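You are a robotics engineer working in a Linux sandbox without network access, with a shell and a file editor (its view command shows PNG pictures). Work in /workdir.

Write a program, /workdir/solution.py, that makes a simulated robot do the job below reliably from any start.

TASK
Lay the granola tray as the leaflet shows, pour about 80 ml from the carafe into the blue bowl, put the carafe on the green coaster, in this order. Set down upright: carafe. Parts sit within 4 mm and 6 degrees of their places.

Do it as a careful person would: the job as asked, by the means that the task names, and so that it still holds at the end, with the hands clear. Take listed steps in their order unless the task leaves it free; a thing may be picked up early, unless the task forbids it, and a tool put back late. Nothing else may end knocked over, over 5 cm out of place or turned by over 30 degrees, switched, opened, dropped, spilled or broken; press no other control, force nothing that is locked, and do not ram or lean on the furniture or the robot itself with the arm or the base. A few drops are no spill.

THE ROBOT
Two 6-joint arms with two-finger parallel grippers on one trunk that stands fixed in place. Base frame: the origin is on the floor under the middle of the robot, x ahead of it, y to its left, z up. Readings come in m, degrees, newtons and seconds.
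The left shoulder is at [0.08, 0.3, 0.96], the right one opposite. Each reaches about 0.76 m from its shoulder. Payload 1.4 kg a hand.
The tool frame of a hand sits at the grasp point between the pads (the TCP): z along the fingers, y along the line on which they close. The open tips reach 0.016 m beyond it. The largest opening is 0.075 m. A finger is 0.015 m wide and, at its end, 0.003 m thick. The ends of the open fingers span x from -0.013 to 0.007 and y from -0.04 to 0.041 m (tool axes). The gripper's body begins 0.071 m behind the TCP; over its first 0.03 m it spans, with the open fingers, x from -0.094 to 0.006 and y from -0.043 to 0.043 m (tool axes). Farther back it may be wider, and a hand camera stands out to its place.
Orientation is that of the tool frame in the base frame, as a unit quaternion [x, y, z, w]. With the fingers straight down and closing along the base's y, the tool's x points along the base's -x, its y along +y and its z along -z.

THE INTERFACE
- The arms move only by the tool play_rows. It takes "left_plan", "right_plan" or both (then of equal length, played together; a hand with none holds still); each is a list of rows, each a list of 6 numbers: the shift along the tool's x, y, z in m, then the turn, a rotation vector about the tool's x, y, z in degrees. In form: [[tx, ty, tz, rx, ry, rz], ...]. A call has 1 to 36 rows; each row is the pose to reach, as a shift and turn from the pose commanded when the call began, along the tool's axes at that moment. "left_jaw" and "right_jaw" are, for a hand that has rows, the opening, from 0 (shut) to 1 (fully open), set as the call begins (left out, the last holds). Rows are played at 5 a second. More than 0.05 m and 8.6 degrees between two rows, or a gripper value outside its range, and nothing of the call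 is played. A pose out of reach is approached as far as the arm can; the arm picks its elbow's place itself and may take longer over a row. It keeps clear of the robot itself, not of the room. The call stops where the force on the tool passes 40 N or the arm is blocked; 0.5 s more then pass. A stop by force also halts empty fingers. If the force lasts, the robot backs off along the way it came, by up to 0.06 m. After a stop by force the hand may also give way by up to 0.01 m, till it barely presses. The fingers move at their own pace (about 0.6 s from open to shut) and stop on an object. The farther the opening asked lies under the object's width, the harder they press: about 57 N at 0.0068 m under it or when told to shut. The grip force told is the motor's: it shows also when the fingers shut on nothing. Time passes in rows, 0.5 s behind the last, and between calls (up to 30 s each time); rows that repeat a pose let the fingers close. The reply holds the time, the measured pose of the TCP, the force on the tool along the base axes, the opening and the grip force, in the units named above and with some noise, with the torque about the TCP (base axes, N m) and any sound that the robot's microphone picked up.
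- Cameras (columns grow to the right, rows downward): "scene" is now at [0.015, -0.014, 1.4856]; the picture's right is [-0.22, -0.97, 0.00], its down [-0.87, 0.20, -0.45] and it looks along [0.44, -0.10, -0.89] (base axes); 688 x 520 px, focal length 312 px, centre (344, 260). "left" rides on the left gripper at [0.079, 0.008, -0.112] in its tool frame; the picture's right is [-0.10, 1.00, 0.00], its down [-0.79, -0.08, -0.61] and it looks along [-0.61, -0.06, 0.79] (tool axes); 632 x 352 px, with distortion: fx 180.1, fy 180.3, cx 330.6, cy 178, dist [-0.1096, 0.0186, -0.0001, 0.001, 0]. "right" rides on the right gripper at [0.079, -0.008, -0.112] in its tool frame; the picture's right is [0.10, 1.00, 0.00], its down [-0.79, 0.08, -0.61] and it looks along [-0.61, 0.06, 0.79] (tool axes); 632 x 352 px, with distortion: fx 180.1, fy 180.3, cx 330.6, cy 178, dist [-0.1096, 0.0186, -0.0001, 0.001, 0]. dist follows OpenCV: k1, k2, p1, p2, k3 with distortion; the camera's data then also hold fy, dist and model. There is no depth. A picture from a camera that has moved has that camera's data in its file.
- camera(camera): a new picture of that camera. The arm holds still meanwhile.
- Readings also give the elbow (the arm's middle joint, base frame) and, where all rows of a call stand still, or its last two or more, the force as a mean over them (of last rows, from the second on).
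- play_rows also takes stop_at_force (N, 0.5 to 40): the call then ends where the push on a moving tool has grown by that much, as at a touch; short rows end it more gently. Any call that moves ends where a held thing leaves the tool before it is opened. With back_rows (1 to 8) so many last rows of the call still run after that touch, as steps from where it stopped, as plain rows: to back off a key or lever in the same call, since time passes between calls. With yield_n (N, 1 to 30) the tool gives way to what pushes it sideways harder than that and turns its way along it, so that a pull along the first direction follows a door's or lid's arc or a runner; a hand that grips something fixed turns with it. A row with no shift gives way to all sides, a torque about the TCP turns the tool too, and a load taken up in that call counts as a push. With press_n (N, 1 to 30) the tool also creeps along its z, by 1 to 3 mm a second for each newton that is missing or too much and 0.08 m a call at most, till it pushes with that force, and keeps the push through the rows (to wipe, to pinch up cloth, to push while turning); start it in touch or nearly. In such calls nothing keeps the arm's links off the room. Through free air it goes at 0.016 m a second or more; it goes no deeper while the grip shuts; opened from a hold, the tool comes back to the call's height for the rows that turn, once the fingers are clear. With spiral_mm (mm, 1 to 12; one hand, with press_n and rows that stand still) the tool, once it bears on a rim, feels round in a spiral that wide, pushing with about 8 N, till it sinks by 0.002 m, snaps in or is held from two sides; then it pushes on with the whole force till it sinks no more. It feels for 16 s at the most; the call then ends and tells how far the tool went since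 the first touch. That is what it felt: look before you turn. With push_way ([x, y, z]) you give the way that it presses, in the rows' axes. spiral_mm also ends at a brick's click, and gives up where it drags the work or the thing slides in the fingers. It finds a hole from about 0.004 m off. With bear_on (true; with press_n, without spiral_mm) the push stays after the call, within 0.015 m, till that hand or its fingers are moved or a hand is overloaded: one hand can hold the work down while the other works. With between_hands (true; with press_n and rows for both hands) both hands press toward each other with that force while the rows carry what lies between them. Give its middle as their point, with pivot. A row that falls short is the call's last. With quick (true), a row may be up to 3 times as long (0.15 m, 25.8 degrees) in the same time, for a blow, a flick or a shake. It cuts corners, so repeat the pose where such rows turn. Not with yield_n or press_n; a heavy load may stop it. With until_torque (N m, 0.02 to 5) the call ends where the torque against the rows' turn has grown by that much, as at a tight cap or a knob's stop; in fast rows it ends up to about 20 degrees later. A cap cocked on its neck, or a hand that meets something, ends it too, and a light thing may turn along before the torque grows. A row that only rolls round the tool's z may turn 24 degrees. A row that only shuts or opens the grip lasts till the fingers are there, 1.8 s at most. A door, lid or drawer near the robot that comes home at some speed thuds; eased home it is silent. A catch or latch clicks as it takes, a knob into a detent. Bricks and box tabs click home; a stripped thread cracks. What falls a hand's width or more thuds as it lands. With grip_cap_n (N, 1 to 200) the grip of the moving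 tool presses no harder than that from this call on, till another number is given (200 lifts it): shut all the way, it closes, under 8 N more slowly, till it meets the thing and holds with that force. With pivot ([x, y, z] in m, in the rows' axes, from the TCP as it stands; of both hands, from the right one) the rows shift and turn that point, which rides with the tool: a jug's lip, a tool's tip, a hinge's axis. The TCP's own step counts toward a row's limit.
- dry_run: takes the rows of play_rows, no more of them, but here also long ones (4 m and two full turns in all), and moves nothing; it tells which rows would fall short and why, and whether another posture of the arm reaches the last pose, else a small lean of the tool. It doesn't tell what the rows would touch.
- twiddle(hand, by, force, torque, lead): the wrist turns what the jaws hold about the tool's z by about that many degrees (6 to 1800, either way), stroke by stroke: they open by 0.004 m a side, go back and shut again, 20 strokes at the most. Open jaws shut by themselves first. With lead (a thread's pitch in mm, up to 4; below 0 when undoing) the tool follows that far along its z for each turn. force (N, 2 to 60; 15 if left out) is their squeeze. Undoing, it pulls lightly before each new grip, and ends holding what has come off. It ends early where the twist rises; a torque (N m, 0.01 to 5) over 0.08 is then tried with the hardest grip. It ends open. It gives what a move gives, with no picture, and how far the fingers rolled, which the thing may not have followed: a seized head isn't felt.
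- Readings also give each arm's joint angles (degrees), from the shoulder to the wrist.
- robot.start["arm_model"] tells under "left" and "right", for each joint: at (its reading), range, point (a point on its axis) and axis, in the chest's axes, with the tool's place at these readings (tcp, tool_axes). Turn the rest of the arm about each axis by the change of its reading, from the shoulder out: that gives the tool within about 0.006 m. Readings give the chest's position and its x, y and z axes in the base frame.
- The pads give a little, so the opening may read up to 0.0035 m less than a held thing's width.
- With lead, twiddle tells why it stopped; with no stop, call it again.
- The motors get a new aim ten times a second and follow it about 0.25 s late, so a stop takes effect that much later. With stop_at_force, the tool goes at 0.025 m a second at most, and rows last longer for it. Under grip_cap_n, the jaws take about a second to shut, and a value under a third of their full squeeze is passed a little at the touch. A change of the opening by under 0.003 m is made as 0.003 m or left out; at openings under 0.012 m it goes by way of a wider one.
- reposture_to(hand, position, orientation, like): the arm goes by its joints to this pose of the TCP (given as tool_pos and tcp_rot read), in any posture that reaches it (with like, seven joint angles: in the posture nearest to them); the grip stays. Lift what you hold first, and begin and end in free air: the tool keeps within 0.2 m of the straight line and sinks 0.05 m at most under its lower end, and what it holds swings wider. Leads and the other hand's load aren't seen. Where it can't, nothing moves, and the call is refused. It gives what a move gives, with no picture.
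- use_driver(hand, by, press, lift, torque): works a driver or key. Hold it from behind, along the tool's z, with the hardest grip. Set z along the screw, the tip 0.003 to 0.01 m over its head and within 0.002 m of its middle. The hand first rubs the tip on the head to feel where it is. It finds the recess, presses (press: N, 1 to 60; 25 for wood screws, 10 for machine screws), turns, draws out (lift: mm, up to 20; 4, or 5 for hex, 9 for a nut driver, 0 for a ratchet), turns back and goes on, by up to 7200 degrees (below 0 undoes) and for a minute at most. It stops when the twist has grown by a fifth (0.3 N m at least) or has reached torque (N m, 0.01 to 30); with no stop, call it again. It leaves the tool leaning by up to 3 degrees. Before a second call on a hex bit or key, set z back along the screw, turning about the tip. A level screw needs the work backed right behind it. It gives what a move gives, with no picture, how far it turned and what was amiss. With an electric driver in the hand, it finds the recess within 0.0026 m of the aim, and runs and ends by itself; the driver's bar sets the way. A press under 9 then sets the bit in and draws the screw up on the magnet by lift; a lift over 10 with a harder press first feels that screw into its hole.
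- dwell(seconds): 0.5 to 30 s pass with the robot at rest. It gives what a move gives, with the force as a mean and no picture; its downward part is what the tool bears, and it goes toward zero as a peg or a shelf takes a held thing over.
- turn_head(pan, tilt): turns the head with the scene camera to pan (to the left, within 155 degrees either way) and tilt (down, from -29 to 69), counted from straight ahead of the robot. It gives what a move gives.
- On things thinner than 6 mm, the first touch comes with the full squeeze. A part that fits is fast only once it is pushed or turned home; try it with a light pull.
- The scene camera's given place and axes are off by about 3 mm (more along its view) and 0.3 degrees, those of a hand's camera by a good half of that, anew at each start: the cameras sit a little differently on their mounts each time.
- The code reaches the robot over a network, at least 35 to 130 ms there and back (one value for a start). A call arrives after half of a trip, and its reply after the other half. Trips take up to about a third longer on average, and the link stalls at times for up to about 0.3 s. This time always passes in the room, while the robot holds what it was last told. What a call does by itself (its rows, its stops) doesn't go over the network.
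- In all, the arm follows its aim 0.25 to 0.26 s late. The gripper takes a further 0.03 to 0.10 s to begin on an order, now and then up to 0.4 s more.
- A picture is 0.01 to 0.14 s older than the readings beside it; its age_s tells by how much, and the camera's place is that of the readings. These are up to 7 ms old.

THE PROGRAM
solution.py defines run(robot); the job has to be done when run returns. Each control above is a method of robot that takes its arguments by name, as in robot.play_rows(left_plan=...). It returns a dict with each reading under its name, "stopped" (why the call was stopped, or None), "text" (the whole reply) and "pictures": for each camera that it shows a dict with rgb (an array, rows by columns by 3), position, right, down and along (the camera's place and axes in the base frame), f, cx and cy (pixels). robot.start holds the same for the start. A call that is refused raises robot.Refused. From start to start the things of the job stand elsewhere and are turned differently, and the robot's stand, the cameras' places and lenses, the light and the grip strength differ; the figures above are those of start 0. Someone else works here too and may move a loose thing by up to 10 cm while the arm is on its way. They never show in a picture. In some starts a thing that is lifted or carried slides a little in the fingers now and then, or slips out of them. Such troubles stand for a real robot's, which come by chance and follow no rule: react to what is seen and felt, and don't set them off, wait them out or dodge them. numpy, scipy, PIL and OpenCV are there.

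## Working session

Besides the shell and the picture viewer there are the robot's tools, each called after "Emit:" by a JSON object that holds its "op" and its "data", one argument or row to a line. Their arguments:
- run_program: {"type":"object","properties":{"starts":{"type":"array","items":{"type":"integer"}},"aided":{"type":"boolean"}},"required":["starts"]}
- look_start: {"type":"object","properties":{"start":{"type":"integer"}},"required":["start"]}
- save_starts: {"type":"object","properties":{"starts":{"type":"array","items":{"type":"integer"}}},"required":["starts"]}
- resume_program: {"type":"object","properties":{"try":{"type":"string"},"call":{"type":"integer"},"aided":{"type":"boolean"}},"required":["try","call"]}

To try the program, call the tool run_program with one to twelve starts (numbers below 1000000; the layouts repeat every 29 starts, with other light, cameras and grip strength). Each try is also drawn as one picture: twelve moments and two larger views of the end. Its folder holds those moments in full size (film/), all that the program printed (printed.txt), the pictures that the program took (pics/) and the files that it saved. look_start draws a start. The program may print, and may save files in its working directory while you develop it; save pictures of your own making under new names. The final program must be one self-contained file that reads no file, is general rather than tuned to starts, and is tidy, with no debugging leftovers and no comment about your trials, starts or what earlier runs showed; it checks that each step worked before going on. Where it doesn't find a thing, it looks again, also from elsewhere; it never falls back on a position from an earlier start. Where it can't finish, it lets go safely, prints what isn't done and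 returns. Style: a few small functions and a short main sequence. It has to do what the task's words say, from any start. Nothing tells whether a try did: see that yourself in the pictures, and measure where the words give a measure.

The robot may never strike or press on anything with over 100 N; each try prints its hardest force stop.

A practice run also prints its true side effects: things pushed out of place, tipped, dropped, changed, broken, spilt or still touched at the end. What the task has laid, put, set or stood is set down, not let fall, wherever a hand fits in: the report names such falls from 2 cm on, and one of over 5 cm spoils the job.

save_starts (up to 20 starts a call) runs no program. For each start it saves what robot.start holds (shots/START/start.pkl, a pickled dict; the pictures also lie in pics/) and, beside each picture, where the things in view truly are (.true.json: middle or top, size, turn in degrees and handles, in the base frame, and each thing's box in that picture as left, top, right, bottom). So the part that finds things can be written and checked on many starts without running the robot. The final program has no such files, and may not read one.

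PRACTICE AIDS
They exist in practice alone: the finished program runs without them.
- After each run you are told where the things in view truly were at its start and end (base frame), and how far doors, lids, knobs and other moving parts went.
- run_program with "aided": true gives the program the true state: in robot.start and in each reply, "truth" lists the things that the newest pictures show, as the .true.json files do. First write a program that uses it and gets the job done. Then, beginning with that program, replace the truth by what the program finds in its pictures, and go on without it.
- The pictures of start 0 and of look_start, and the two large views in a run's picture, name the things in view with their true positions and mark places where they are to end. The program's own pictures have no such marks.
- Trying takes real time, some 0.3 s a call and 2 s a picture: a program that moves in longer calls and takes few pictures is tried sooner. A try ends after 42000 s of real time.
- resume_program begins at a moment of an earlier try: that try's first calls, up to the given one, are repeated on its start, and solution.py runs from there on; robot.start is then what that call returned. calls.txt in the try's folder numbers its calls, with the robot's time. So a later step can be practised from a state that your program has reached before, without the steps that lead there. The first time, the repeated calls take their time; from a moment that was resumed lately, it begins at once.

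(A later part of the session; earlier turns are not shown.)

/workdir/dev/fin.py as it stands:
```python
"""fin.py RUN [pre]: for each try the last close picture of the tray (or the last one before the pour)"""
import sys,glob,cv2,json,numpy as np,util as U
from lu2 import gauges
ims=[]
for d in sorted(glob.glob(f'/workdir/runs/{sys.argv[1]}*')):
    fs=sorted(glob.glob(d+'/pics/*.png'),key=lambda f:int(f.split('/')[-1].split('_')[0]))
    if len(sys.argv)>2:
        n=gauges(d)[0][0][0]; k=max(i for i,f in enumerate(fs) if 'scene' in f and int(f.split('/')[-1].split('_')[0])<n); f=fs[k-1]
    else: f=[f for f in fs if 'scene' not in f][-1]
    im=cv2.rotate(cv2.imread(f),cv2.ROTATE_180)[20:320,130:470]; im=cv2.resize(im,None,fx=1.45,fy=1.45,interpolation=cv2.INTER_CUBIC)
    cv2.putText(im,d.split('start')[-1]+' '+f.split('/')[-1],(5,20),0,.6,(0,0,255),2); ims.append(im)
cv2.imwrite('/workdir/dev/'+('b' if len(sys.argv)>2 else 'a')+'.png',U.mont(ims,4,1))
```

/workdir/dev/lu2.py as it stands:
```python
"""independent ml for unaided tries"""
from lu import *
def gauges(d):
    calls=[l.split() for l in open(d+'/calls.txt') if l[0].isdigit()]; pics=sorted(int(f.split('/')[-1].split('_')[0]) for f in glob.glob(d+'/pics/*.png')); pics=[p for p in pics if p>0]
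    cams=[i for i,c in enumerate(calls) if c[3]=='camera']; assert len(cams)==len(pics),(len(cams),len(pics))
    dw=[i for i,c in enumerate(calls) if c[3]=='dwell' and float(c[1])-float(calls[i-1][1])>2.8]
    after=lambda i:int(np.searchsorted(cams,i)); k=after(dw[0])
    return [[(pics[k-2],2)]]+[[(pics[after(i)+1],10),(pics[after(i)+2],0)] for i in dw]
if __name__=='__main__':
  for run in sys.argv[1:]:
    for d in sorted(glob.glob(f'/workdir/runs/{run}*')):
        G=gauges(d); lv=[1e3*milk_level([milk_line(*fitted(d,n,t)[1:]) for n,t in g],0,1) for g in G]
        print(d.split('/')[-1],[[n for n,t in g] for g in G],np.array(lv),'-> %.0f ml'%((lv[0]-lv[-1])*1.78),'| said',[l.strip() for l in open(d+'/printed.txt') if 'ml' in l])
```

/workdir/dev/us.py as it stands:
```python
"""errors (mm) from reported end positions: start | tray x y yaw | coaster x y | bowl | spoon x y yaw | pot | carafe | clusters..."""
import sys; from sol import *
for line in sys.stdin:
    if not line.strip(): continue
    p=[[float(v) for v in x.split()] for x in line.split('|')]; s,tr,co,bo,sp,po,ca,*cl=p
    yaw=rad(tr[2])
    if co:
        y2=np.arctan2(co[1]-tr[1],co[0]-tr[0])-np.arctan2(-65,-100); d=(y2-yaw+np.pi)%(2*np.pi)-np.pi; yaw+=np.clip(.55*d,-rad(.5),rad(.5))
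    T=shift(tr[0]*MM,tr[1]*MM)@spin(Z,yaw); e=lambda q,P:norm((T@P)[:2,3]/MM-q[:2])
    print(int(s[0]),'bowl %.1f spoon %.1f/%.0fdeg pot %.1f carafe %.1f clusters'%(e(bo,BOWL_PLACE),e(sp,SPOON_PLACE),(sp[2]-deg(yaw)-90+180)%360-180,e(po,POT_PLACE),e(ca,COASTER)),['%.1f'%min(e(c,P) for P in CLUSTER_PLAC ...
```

Emit:
{"op": "run_program", "data": {
  "starts": [151,152,153,154,155,156,157,158,159,160]
}}

```text
start 151: the program ran to its end; ended at 877 s after 504 calls; force stops 0; side effects: none; picture: runs/056_start151/film.png
truly, at the start (base frame, m): blue bowl middle [0.565, 0.262, 0.768], turned -87.0 degrees; breakfast spoon middle [0.511, -0.468, 0.754], turned -2.0 degrees; syrup pot middle [0.445, -0.35, 0.766], turned -92.0 degrees; large granola cluster middle [0.424, 0.369, 0.755], turned -87.0 degrees; large granola cluster middle [0.409, 0.298, 0.755], turned -37.0 degrees; large granola cluster middle [0.432, 0.23, 0.755], turned 13.0 degrees; bamboo granola tray middle [0.479, -0.061, 0.75], turned 171.0 degrees; carafe middle [0.591, -0.34, 0.8], turned -92.0 degrees; green coaster top [0.587, -0.012, 0.752], turned -9.0 degrees; breakfast parts tray middle [0.503, 0.304, 0.745], turned -87.0 degrees; breakfast fittings tray middle [0.514, -0.393, 0.745], turned -92.0 degrees
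truly, at the end (base frame, m): blue bowl middle [0.484, -0.071, 0.772], turned -106.0 degrees; breakfast spoon middle [0.374, -0.046, 0.758], turned -97.0 degrees; syrup pot middle [0.576, -0.146, 0.77], turned -21.0 degrees; large granola cluster middle [0.48, -0.092, 0.763], turned 123.0 degrees; large granola cluster middle [0.468, -0.062, 0.763], turned -126.0 degrees; large granola cluster middle [0.501, -0.065, 0.763], turned 101.0 degrees; bamboo granola tray middle [0.48, -0.061, 0.75], turned 171.0 degrees; carafe middle [0.589, -0.012, 0.808], turned -79.0 degrees; green coaster top [0.589, -0.012, 0.752], turned -9.0 degrees
79 ml poured

start 152: the program ran to its end; ended at 848 s after 465 calls; force stops 0; side effects: none; picture: runs/056_start152/film.png
truly, at the start (base frame, m): blue bowl middle [0.455, 0.19, 0.768], turned -90.0 degrees; breakfast spoon middle [0.459, -0.385, 0.754], turned 172.0 degrees; syrup pot middle [0.513, -0.508, 0.766], turned 82.0 degrees; large granola cluster middle [0.32, 0.304, 0.755], turned -90.0 degrees; large granola cluster middle [0.301, 0.235, 0.755], turned -40.0 degrees; large granola cluster middle [0.321, 0.165, 0.755], turned 10.0 degrees; bamboo granola tray middle [0.386, -0.091, 0.75], turned -89.0 degrees; carafe middle [0.367, -0.504, 0.8], turned 82.0 degrees; green coaster top [0.319, 0.008, 0.752], turned 91.0 degrees; breakfast parts tray middle [0.395, 0.235, 0.745], turned -90.0 degrees; breakfast fittings tray middle [0.449, -0.46, 0.745], turned 82.0 degrees; breakfast leaflet middle [0.663, -0.032, 0.873], turned -91.0 degrees
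truly, at the end (base frame, m): blue bowl middle [0.401, -0.087, 0.772], turned -106.0 degrees; breakfast spoon middle [0.391, -0.203, 0.758], turned 1.0 degrees; syrup pot middle [0.453, 0.016, 0.77], turned 170.0 degrees; large granola cluster middle [0.389, -0.072, 0.763], turned 134.0 degrees; large granola cluster middle [0.391, -0.106, 0.763], turned -67.0 degrees; large granola cluster middle [0.419, -0.087, 0.763], turned 91.0 degrees; bamboo granola tray middle [0.387, -0.095, 0.75], turned -88.0 degrees; carafe middle [0.318, 0.004, 0.808], turned 143.0 degrees; green coaster top [0.319, 0.003, 0.752], turned 92.0 degrees; breakfast fittings tray middle [0.449, -0.46, 0.745], turned 82.0 degrees
the cluster is not where it was; looking again
the left arm was stopped: stopped in row 7 (left hand): the held thing left the tool; the commanded pose is now the measured one; looking again
80 ml poured

start 153: the program ran to its end; ended at 792 s after 447 calls; force stops 0; side effects: none; picture: runs/056_start153/film.png
truly, at the start (base frame, m): blue bowl middle [0.554, 0.354, 0.768], turned -91.0 degrees; breakfast spoon middle [0.522, -0.255, 0.754], turned -172.0 degrees; syrup pot middle [0.606, -0.36, 0.766], turned 98.0 degrees; large granola cluster middle [0.42, 0.47, 0.755], turned -91.0 degrees; large granola cluster middle [0.4, 0.4, 0.755], turned -41.0 degrees; large granola cluster middle [0.419, 0.331, 0.755], turned 9.0 degrees; bamboo granola tray middle [0.474, 0.033, 0.75], turned -93.0 degrees; carafe middle [0.464, -0.394, 0.8], turned 98.0 degrees; green coaster top [0.415, 0.137, 0.752], turned 87.0 degrees; breakfast parts tray middle [0.494, 0.4, 0.745], turned -91.0 degrees; breakfast fittings tray middle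 [0.531, -0.329, 0.745], turned 98.0 degrees; breakfast leaflet middle [0.768, 0.09, 0.873], turned -87.0 degrees
truly, at the end (base frame, m): blue bowl middle [0.488, 0.039, 0.772], turned -140.0 degrees; breakfast spoon middle [0.468, -0.074, 0.758], turned -4.0 degrees; syrup pot middle [0.549, 0.137, 0.77], turned 145.0 degrees; large granola cluster middle [0.507, 0.038, 0.763], turned -171.0 degrees; large granola cluster middle [0.477, 0.055, 0.763], turned -172.0 degrees; large granola cluster middle [0.477, 0.023, 0.763], turned -157.0 degrees; bamboo granola tray middle [0.475, 0.033, 0.75], turned -93.0 degrees; carafe middle [0.415, 0.136, 0.808], turned -146.0 degrees; green coaster top [0.416, 0.137, 0.752], turned 87.0 degrees
81 ml poured

start 154: the program ran to its end; ended at 757 s after 434 calls; force stops 0; side effects: none; picture: runs/056_start154/film.png
truly, at the start (base frame, m): blue bowl middle [0.455, 0.19, 0.768], turned -90.0 degrees; breakfast spoon middle [0.302, -0.492, 0.754], turned -90.0 degrees; syrup pot middle [0.417, -0.422, 0.766], turned 180.0 degrees; large granola cluster middle [0.32, 0.304, 0.755], turned -90.0 degrees; large granola cluster middle [0.301, 0.235, 0.755], turned -40.0 degrees; large granola cluster middle [0.321, 0.165, 0.755], turned 10.0 degrees; bamboo granola tray middle [0.403, -0.115, 0.75], turned -99.0 degrees; carafe middle [0.431, -0.567, 0.8], turned 180.0 degrees; green coaster top [0.355, -0.006, 0.752], turned 81.0 degrees; breakfast parts tray middle [0.395, 0.235, 0.745], turned -90.0 degrees; breakfast fittings tray middle [0.377, -0.492, 0.745], turned 180.0 degrees; breakfast leaflet middle [0.666, -0.046, 0.873], turned -89.0 degrees
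truly, at the end (base frame, m): blue bowl middle [0.416, -0.109, 0.772], turned -87.0 degrees; breakfast spoon middle [0.385, -0.222, 0.758], turned -9.0 degrees; syrup pot middle [0.487, -0.018, 0.77], turned -60.0 degrees; large granola cluster middle [0.403, -0.128, 0.763], turned -130.0 degrees; large granola cluster middle [0.435, -0.112, 0.763], turned -135.0 degrees; large granola cluster middle [0.41, -0.092, 0.763], turned 28.0 degrees; bamboo granola tray middle [0.403, -0.115, 0.75], turned -99.0 degrees; carafe middle [0.355, -0.005, 0.808], turned -39.0 degrees; breakfast fittings tray middle [0.377, -0.492, 0.745], turned 180.0 degrees
80 ml poured

start 155: the program ran to its end; ended at 745 s after 412 calls; force stops 0; side effects: none; picture: runs/056_start155/film.png
truly, at the start (base frame, m): blue bowl middle [0.502, 0.279, 0.768], turned -90.0 degrees; breakfast spoon middle [0.388, -0.433, 0.754], turned -81.0 degrees; syrup pot middle [0.49, -0.345, 0.766], turned -171.0 degrees; large granola cluster middle [0.366, 0.393, 0.755], turned -90.0 degrees; large granola cluster middle [0.347, 0.323, 0.755], turned -40.0 degrees; large granola cluster middle [0.368, 0.253, 0.755], turned 10.0 degrees; bamboo granola tray middle [0.487, -0.023, 0.75], turned -86.0 degrees; carafe middle [0.528, -0.486, 0.8], turned -171.0 degrees; green coaster top [0.415, 0.072, 0.752], turned 94.0 degrees; breakfast parts tray middle [0.442, 0.324, 0.745], turned -90.0 degrees; breakfast fittings tray middle [0.462, -0.421, 0.745], turned -171.0 degrees; breakfast leaflet middle [0.739, 0.029, 0.873], turned -92.0 degrees
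truly, at the end (base frame, m): blue bowl middle [0.497, -0.015, 0.772], turned -83.0 degrees; breakfast spoon middle [0.496, -0.131, 0.758], turned 4.0 degrees; syrup pot middle [0.548, 0.09, 0.77], turned -78.0 degrees; large granola cluster middle [0.489, -0.033, 0.763], turned 106.0 degrees; large granola cluster middle [0.519, -0.014, 0.763], turned -106.0 degrees; large granola cluster middle [0.487, 0.003, 0.763], turned 6.0 degrees; bamboo granola tray middle [0.487, -0.023, 0.75], turned -86.0 degrees; carafe middle [0.416, 0.072, 0.808], turned -27.0 degrees; breakfast fittings tray middle [0.462, -0.421, 0.745], turned -171.0 degrees
the cluster is not where it was; looking again
81 ml poured

start 156: the program ran to its end; ended at 975 s after 573 calls; force stops 0; side effects: none; picture: runs/056_start156/film.png
truly, at the start (base frame, m): blue bowl middle [0.55, 0.213, 0.768], turned -88.0 degrees; breakfast spoon middle [0.597, -0.369, 0.754], turned 177.0 degrees; syrup pot middle [0.661, -0.487, 0.766], turned 87.0 degrees; large granola cluster middle [0.412, 0.324, 0.755], turned -88.0 degrees; large granola cluster middle [0.394, 0.254, 0.755], turned -38.0 degrees; large granola cluster middle [0.416, 0.185, 0.755], turned 12.0 degrees; bamboo granola tray middle [0.531, -0.102, 0.75], turned -87.0 degrees; carafe middle [0.516, -0.495, 0.8], turned 87.0 degrees; green coaster top [0.461, -0.006, 0.752], turned 93.0 degrees; breakfast parts tray middle [0.489, 0.257, 0.745], turned -88.0 degrees; breakfast fittings tray middle [0.593, -0.444, 0.745], turned 87.0 degrees
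truly, at the end (base frame, m): blue bowl middle [0.54, -0.095, 0.772], turned -76.0 degrees; breakfast spoon middle [0.538, -0.21, 0.758], turned 3.0 degrees; syrup pot middle [0.594, 0.011, 0.77], turned 140.0 degrees; large granola cluster middle [0.562, -0.094, 0.763], turned 126.0 degrees; bamboo granola tray middle [0.531, -0.101, 0.75], turned -87.0 degrees; carafe middle [0.461, -0.006, 0.808], turned -140.0 degrees; green coaster top [0.461, -0.005, 0.752], turned 93.0 degrees
78 ml poured

start 157: the program ran to its end; ended at 818 s after 464 calls; force stops 0; side effects: none; picture: runs/056_start157/film.png
truly, at the start (base frame, m): blue bowl middle [0.511, 0.19, 0.768], turned -94.0 degrees; breakfast spoon middle [0.34, -0.461, 0.754], turned -104.0 degrees; syrup pot middle [0.469, -0.421, 0.766], turned 166.0 degrees; large granola cluster middle [0.383, 0.312, 0.755], turned -94.0 degrees; large granola cluster middle [0.359, 0.244, 0.755], turned -44.0 degrees; large granola cluster middle [0.375, 0.174, 0.755], turned 6.0 degrees; bamboo granola tray middle [0.42, -0.074, 0.75], turned -176.0 degrees; carafe middle [0.447, -0.566, 0.8], turned 166.0 degrees; green coaster top [0.516, -0.003, 0.752], turned 4.0 degrees; breakfast parts tray middle [0.454, 0.238, 0.745], turned -94.0 degrees; breakfast fittings tray middle [0.413, -0.479, 0.745], turned 166.0 degrees; breakfast leaflet middle [0.742, -0.073, 0.873], turned -85.0 degrees
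truly, at the end (base frame, m): blue bowl middle [0.43, -0.086, 0.772], turned -100.0 degrees; breakfast spoon middle [0.312, -0.083, 0.758], turned -86.0 degrees; syrup pot middle [0.533, -0.136, 0.77], turned -172.0 degrees; large granola cluster middle [0.444, -0.077, 0.763], turned -56.0 degrees; large granola cluster middle [0.41, -0.076, 0.763], turned 22.0 degrees; large granola cluster middle [0.429, -0.105, 0.763], turned 13.0 degrees; bamboo granola tray middle [0.421, -0.074, 0.75], turned -176.0 degrees; carafe middle [0.516, -0.002, 0.808], turned -140.0 degrees; green coaster top [0.516, -0.003, 0.752], turned 4.0 degrees; breakfast fittings tray middle [0.413, -0.479, 0.745], turned 166.0 degrees
82 ml poured

start 158: the program ran to its end; ended at 800 s after 444 calls; force stops 0; side effects: none; picture: runs/056_start158/film.png
truly, at the start (base frame, m): blue bowl middle [0.556, 0.354, 0.768], turned -94.0 degrees; breakfast spoon middle [0.453, -0.221, 0.754], turned -177.0 degrees; syrup pot middle [0.528, -0.333, 0.766], turned 93.0 degrees; large granola cluster middle [0.43, 0.478, 0.755], turned -94.0 degrees; large granola cluster middle [0.406, 0.41, 0.755], turned -44.0 degrees; large granola cluster middle [0.42, 0.339, 0.755], turned 6.0 degrees; bamboo granola tray middle [0.475, 0.026, 0.75], turned -157.0 degrees; carafe middle [0.384, -0.355, 0.8], turned 93.0 degrees; green coaster top [0.541, 0.125, 0.752], turned 23.0 degrees; breakfast fittings tray middle [0.456, -0.296, 0.745], turned 93.0 degrees; breakfast parts tray middle [0.5, 0.403, 0.745], turned -94.0 degrees; breakfast leaflet middle [0.79, 0.115, 0.873], turned -87.0 degrees
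truly, at the end (base frame, m): blue bowl middle [0.487, 0.019, 0.772], turned -138.0 degrees; breakfast spoon middle [0.376, -0.019, 0.758], turned -66.0 degrees; syrup pot middle [0.602, 0.007, 0.77], turned 168.0 degrees; large granola cluster middle [0.496, 0.032, 0.763], turned -144.0 degrees; large granola cluster middle [0.466, 0.019, 0.763], turned -124.0 degrees; large granola cluster middle [0.493, 0.001, 0.763], turned -117.0 degrees; bamboo granola tray middle [0.475, 0.026, 0.75], turned -157.0 degrees; carafe middle [0.54, 0.126, 0.808], turned 174.0 degrees; green coaster top [0.541, 0.125, 0.752], turned 23.0 degrees
84 ml poured

start 159: the program ran to its end; ended at 787 s after 417 calls; force stops 0; side effects: none; picture: runs/056_start159/film.png
truly, at the start (base frame, m): blue bowl middle [0.506, 0.397, 0.768], turned -81.0 degrees; breakfast spoon middle [0.595, -0.343, 0.754], turned 84.0 degrees; syrup pot middle [0.474, -0.401, 0.766], turned -6.0 degrees; large granola cluster middle [0.356, 0.489, 0.755], turned -81.0 degrees; large granola cluster middle [0.347, 0.417, 0.755], turned -31.0 degrees; large granola cluster middle [0.377, 0.352, 0.755], turned 19.0 degrees; bamboo granola tray middle [0.444, 0.069, 0.75], turned 9.0 degrees; carafe middle [0.474, -0.255, 0.8], turned -6.0 degrees; green coaster top [0.356, -0.012, 0.752], turned -171.0 degrees; breakfast fittings tray middle [0.521, -0.335, 0.745], turned -6.0 degrees; breakfast parts tray middle [0.44, 0.432, 0.745], turned -81.0 degrees; breakfast leaflet middle [0.738, 0.1, 0.873], turned -87.0 degrees
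truly, at the end (base frame, m): blue bowl middle [0.437, 0.079, 0.772], turned -120.0 degrees; breakfast spoon middle [0.549, 0.088, 0.758], turned 99.0 degrees; syrup pot middle [0.327, 0.119, 0.77], turned -167.0 degrees; large granola cluster middle [0.433, 0.097, 0.763], turned 111.0 degrees; large granola cluster middle [0.454, 0.072, 0.763], turned -147.0 degrees; large granola cluster middle [0.421, 0.066, 0.763], turned -21.0 degrees; bamboo granola tray middle [0.444, 0.069, 0.75], turned 9.0 degrees; carafe middle [0.357, -0.011, 0.808], turned 25.0 degrees; green coaster top [0.356, -0.012, 0.752], turned -171.0 degrees; breakfast parts tray middle [0.44, 0.432, 0.745], turned -81.0 degrees
the bowl is not where it was; looking again
77 ml poured

start 160: the program ran to its end; ended at 700 s after 383 calls; force stops 0; side effects: none; picture: runs/056_start160/film.png
truly, at the start (base frame, m): blue bowl middle [0.504, 0.252, 0.768], turned -88.0 degrees; breakfast spoon middle [0.423, -0.495, 0.754], turned -23.0 degrees; syrup pot middle [0.404, -0.362, 0.766], turned -113.0 degrees; large granola cluster middle [0.365, 0.362, 0.755], turned -88.0 degrees; large granola cluster middle [0.348, 0.292, 0.755], turned -38.0 degrees; large granola cluster middle [0.37, 0.223, 0.755], turned 12.0 degrees; bamboo granola tray middle [0.461, -0.057, 0.75], turned -78.0 degrees; carafe middle [0.543, -0.405, 0.8], turned -113.0 degrees; green coaster top [0.377, 0.028, 0.752], turned 102.0 degrees; breakfast parts tray middle [0.442, 0.295, 0.745], turned -88.0 degrees; breakfast fittings tray middle [0.453, -0.426, 0.745], turned -113.0 degrees; breakfast leaflet middle [0.722, 0.003, 0.873], turned -90.0 degrees
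truly, at the end (base frame, m): blue bowl middle [0.472, -0.048, 0.772], turned -96.0 degrees; breakfast spoon middle [0.483, -0.163, 0.758], turned 12.0 degrees; syrup pot middle [0.506, 0.062, 0.77], turned 28.0 degrees; large granola cluster middle [0.459, -0.034, 0.763], turned 144.0 degrees; large granola cluster middle [0.49, -0.043, 0.763], turned -96.0 degrees; large granola cluster middle [0.465, -0.065, 0.763], turned -7.0 degrees; bamboo granola tray middle [0.461, -0.057, 0.75], turned -78.0 degrees; carafe middle [0.377, 0.028, 0.808], turned 5.0 degrees; green coaster top [0.377, 0.028, 0.752], turned 102.0 degrees; breakfast fittings tray middle [0.453, -0.426, 0.745], turned -113.0 degrees
81 ml poured
```

```bash
cd /workdir/dev; python us.py <<'E'
151|480 -61 171|589 -12|484 -71|374 -46 -97|576 -146|589 -12|480 -92|468 -62|501 -65
152|387 -95 -88|319 3|401 -87|391 -203 1|453 16|318 4|389 -72|391 -106|419 -87
153|475 33 -93|416 137|488 39|468 -74 -4|549 137|415 136|507 38|477 55|477 23
154|403 -115 -99|355 -6|416 -109|385 -222 -9|487 -18|355 -5|403 -128|435 -112|410 -92
155|487 -23 -86|415 72|497 -15|496 -131 4|548 90|416 72|489 -33|519 -14|487 3
156|531 -101 -87|461 -5|540 -95|538 -210 3|594 11|461 -6|562 -94
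157|421 -74 -176|516 -3|430 -86|312 -83 -86|533 -136|516 -2|444 -77|410 -76|429 -105
158|475 26 -157|541 125|487 19|376 -19 -66|602 7|540 126|496 32|466 19|493 1
159|444 69 9|356 -12|437 79|549 88 99|327 119|357 -11|433 97|454 72|421 66
160|461 -57 -78|377 28|472 -48|483 -163 12|506 62|377 28|459 -34|490 -43|465 -65
E
python lu2.py 056; python fin.py 056; python fin.py 056 pre; cat uc.py; cat spn.py
```

```text
151 bowl 2.8 spoon 1.8/2deg pot 1.1 carafe 0.3 clusters ['1.5', '1.0', '2.2']
152 bowl 2.7 spoon 0.5/-1deg pot 1.8 carafe 1.4 clusters ['0.5', '1.4', '1.2']
153 bowl 1.0 spoon 1.2/-1deg pot 0.0 carafe 0.9 clusters ['0.8', '1.7', '1.2']
154 bowl 2.0 spoon 0.9/0deg pot 1.2 carafe 1.0 clusters ['1.8', '2.1', '1.3']
155 bowl 1.9 spoon 1.4/-0deg pot 1.0 carafe 0.9 clusters ['1.3', '1.2', '3.0']
156 bowl 2.7 spoon 1.7/-0deg pot 1.0 carafe 1.4 clusters ['0.7']
157 bowl 2.2 spoon 2.1/0deg pot 1.5 carafe 0.6 clusters ['2.4', '1.0', '0.2']
158 bowl 2.4 spoon 2.5/1deg pot 1.4 carafe 1.7 clusters ['1.4', '0.7', '1.7']
159 bowl 1.2 spoon 2.2/-0deg pot 0.7 carafe 1.2 clusters ['2.2', '1.1', '1.4']
160 bowl 0.8 spoon 0.3/0deg pot 0.8 carafe 0.4 clusters ['0.6', '1.8', '2.4']
056_start151 [[488], [496, 498], [505, 507]] [68.  32.5 23.5] -> 79 ml | said ['79 ml poured']
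056_start152 [[449], [457, 459], [466, 468]] [78.  41.  32.5] -> 81 ml | said ['80 ml poured']
056_start153 [[434], [442, 444], [452, 454]] [76.5 42.5 34. ] -> 76 ml | said ['81 ml poured']
056_start154 [[416], [423, 425], [433, 435]] [71.  33.  24.5] -> 83 ml | said ['80 ml poured']
056_start155 [[395], [402, 404], [412, 414]] [72.5 38.5 25.5] -> 84 ml | said ['81 ml poured']
056_start156 [[567], [575, 577], [584, 586]] [80.  42.5 33.5] -> 83 ml | said ['78 ml poured']
056_start157 [[450], [457, 459], [467, 469]] [79.5 44.  37. ] -> 76 ml | said ['82 ml poured']
056_start158 [[424], [431, 433], [441, 443]] [77.5 45.  33. ] -> 79 ml | said ['84 ml poured']
056_start159 [[397], [405, 407], [415, 417]] [70. 34. 26.] -> 78 ml | said ['77 ml poured']
056_start160 [[364], [371, 373], [381, 383]] [81.  44.5 35. ] -> 82 ml | said ['81 ml poured']
"""uc.py RUN x y yaw: clusters' errors from an unaided try's own pictures before and after the pour, with the true tray as the reference"""
from lu import *
from lu2 import gauges
d=glob.glob(f'/workdir/runs/{sys.argv[1]}')[0]; x,y,yaw=map(float,sys.argv[2:5]); T=shift(x*MM,y*MM,TABLE)@spin(Z,rad(yaw))
num=lambda f:int(f.split('/')[-1].split('_')[0]); fs=sorted(glob.glob(d+'/pics/*.png'),key=num); n=gauges(d)[0][0][0]
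k=max(i for i,f in enumerate(fs) if 'scene' in f and num(f)<n); ims=[]
for f in fs[k-4:k]+fs[-2:]:
    p,side=pic(d,num(f)); cam=camera_pose(p); tool=cam@inv(mount(side)); B=Belief(); ce=B.add(spread(15,15,4,4))
    v=View(p,B,lambda s:cam@as_pose(s[ce]),ce,[carry(tool,q) for q in gripper(.05)[:5]])
    tray=Thing(B,TRAY); tray.put(T,np.zeros(6)); bowl=Thing(B,BOWL); bowl.put(T@BOWL_PLACE,spread(2,.2,.2,0))
    for _ in range(3): a=v.without(v.covered(bowl.pieces())).fit(tray); b=v.fit(bowl); B.cov[ce,ce]+=spread(3,3,1,1)**2*(_<2)
    if num(f)<n:
        cl=[Thing(B,CLUSTER) for _ in range(3)]
        for c,P in zip(cl,CLUSTER_PLACES): c.put(T@P,spread(4,.2,.2,0))
        wall=v.covered(bowl.pieces())&~v.covered([carry(bowl.pose(),lathe((57,48)))])
        ok=[v.without(wall|v.covered([o.points() for o in cl if o is not c])).fit(c) for c in cl]
        print(num(f),side,a,b,ok,*[(inv(T@P)@c.pose())[:2,3]*1e3 for c,P in zip(cl,CLUSTER_PLACES)])
    u,w=np.meshgrid(np.arange(-45,45,.2),np.arange(45,-45,-.2)); im=cv2.remap(v.rgb[...,::-1],v.pixels(carry(T@BOWL_PLACE,MM*np.dstack([u,w,0*u+(22 if num(f)>n else 14)]))).astype(np.float32),None,cv2.INTER_CUBIC).clip(0,255).astype(np.uint8).copy()
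    for P in CLUSTER_PLACES: q=(inv(BOWL_PLACE)@P)[:2,3]*1e3; cv2.circle(im,(int((q[0]+45)*5),int((45-q[1])*5)),20,(0,0,255),1)
    cv2.putText(im,str(num(f)),(5,20),0,.6,(0,0,255),2); ims.append(im)
cv2.imwrite('a.png',U.mont(ims,3,1))
"""spn.py RUN: for each try, the spoon in the picture that shows most of it after it was laid"""
import sys,glob,cv2,numpy as np,util as U
from lu2 import gauges
ims=[]; num=lambda f:int(f.split('/')[-1].split('_')[0])
for d in sorted(glob.glob(f'/workdir/runs/{sys.argv[1]}*')):
    fs=sorted(glob.glob(d+'/pics/*.png'),key=num); n=gauges(d)[0][0][0]; best=[]
    for f in [f for f in fs if 'scene' not in f and n-45<num(f)<n-15 or 'scene' not in f and num(f)>n]:
        im=cv2.rotate(cv2.imread(f),cv2.ROTATE_180); h=cv2.cvtColor(im,cv2.COLOR_BGR2HSV)
        m=((h[...,0]>50)&(h[...,0]<80)&(h[...,1]>120)&(h[...,2]>50)).astype(np.uint8); k,l,s,c=cv2.connectedComponentsWithStats(m)
        for i in range(1,k):
            if s[i,4]>150:
                p=np.argwhere(l==i); w=np.sqrt(np.linalg.eigvalsh(np.cov(p.T)))
                if w[1]>3.2*w[0] and 90<c[i][1]<290: best.append((s[i,4],f,im,c[i]))
    _,f,im,c=max(best,key=lambda b:b[0]); im=cv2.resize(cv2.getRectSubPix(im,(220,200),tuple(c)),None,fx=2.2,fy=2.2,interpolation=cv2.INTER_CUBIC)
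    im=(255*(im/255)**.75).astype(np.uint8); cv2.putText(im,d.split('start')[-1]+' '+f.split('/')[-1],(5,20),0,.6,(0,0,255),2); ims.append(im)
cv2.imwrite('/workdir/dev/a.png',U.mont(ims,4,1))
```

View /workdir/dev/a.png

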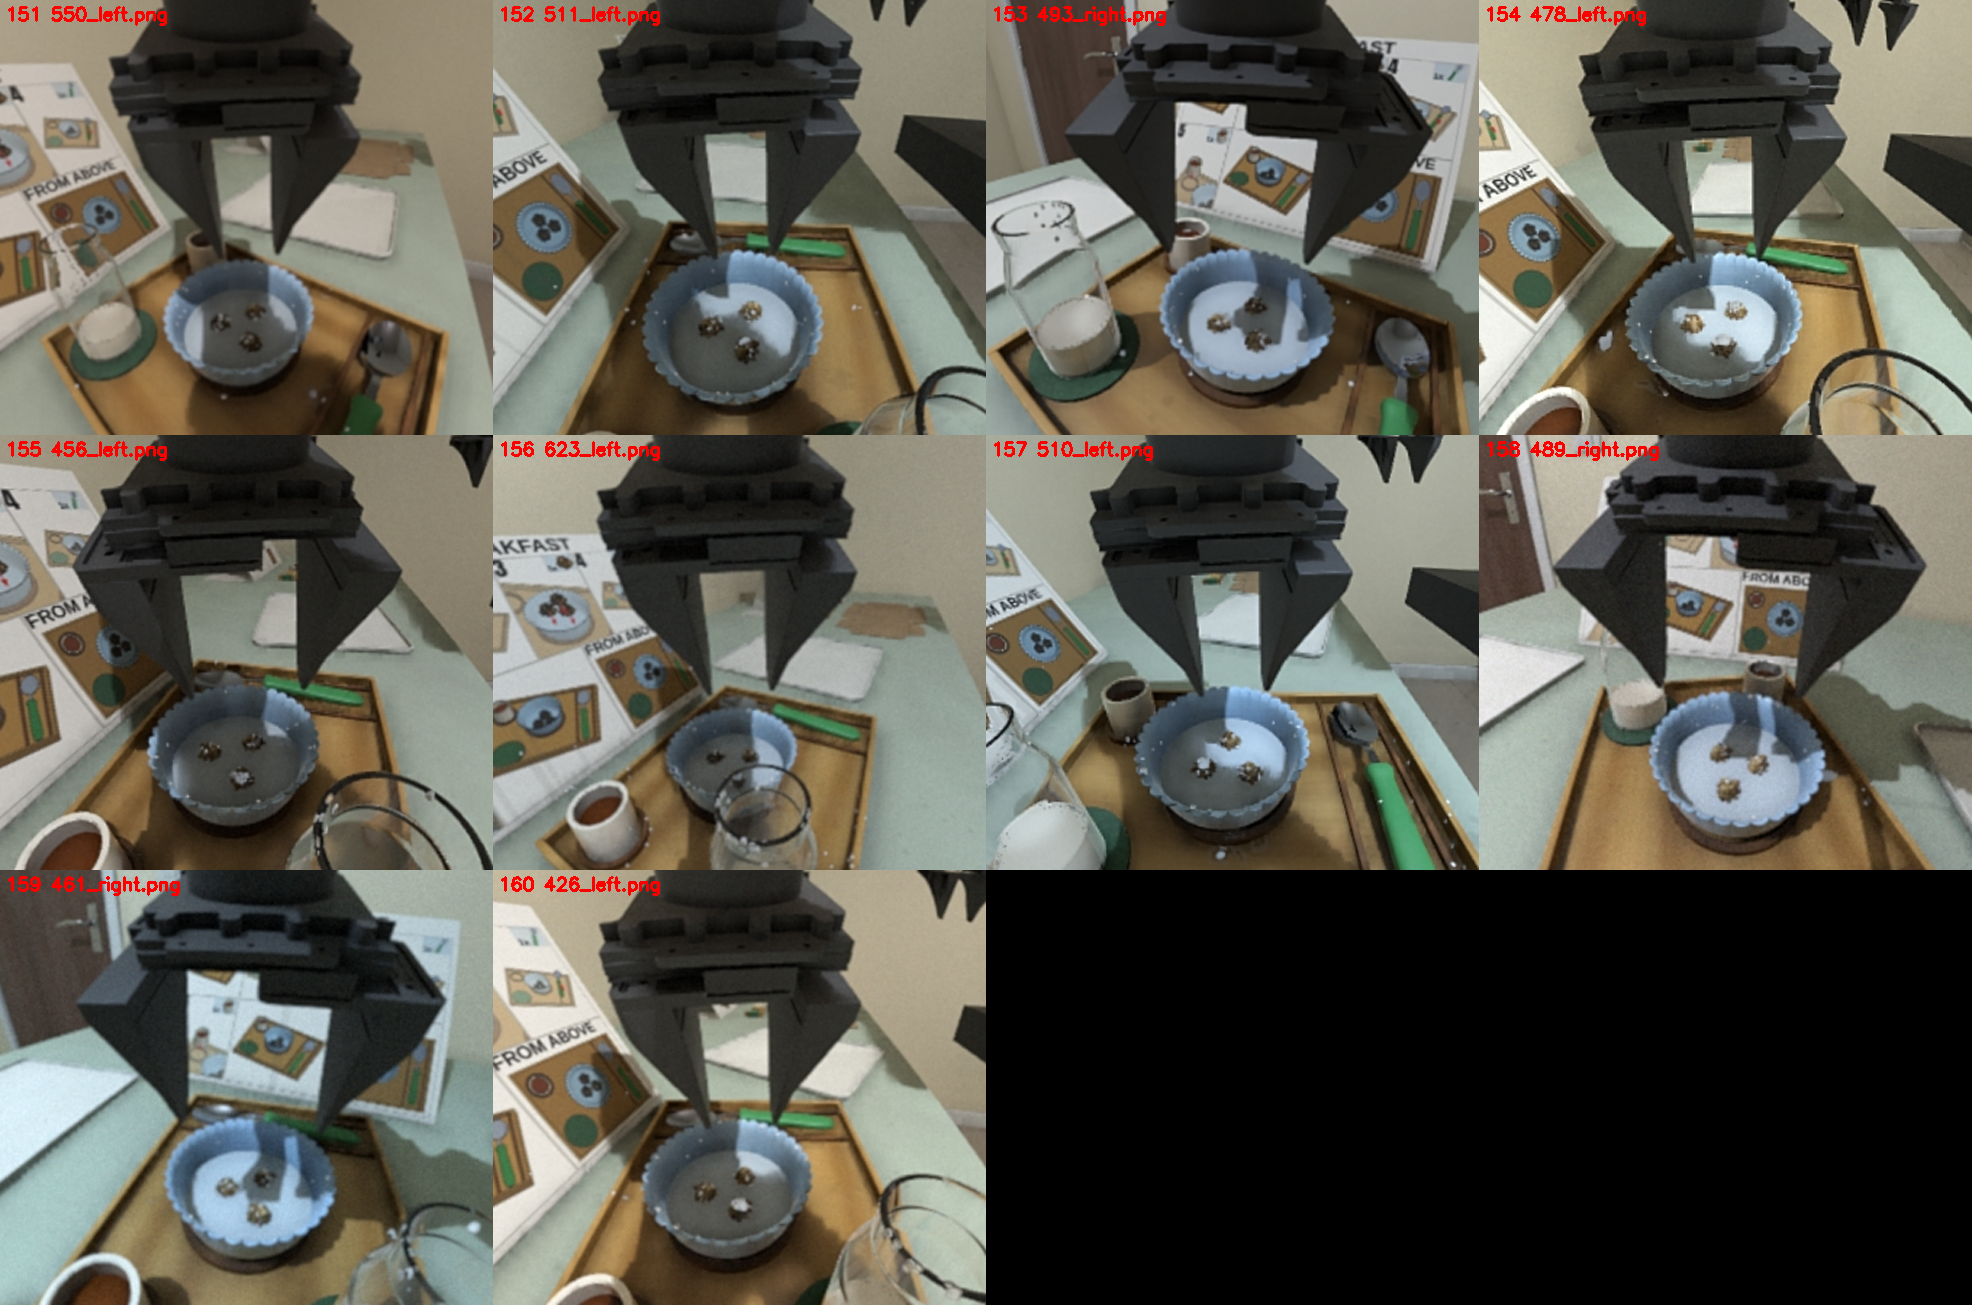

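```bash
cd /workdir/dev; python uc.py 056_start156 531 -101 -87
```

```text
531 right True True [True, True, True] [ 1.8 -0.4] [-0.6 -2.1] [ 0.5 -1.9]
533 right True True [True, True, True] [1.1 0.9] [-0.6 -1.4] [-0.4 -1.3]
536 left True True [True, None, True] [1.8 0.1] [0. 0.] [ 0.6 -1.8]
538 left True True [True, None, True] [ 0.8 -0.4] [0. 0.] [ 0.3 -1.7]
```

View /workdir/dev/a.png

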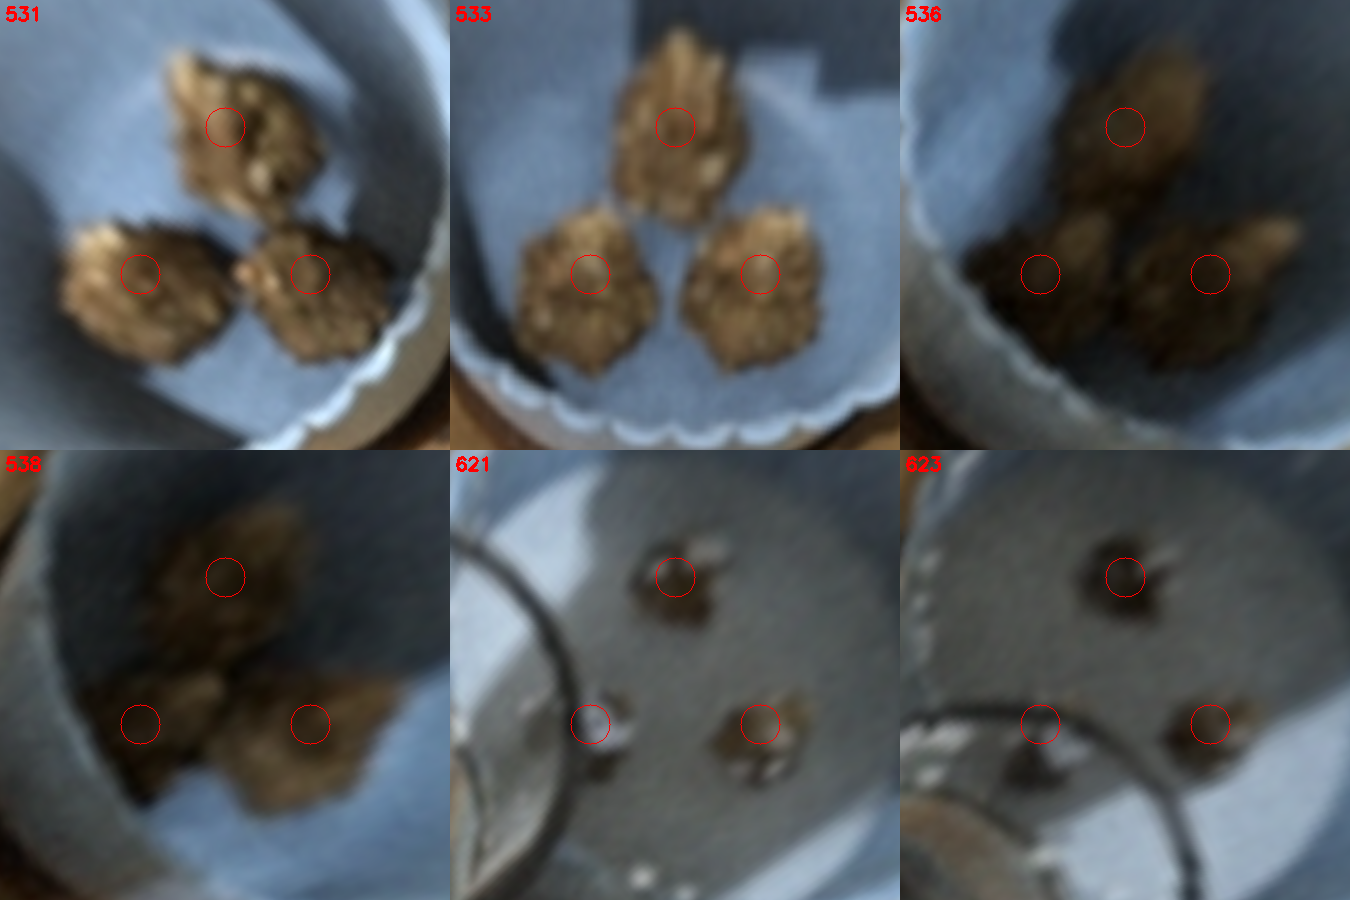

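```bash
cd /workdir/dev; sed 's/for f in fs\[k-4:k\]+fs\[-2:\]:/for f in fs[-8:-2]:/' uc.py > uc2.py; python uc2.py 056_start156 531 -101 -87
```

```text
(no output)
```

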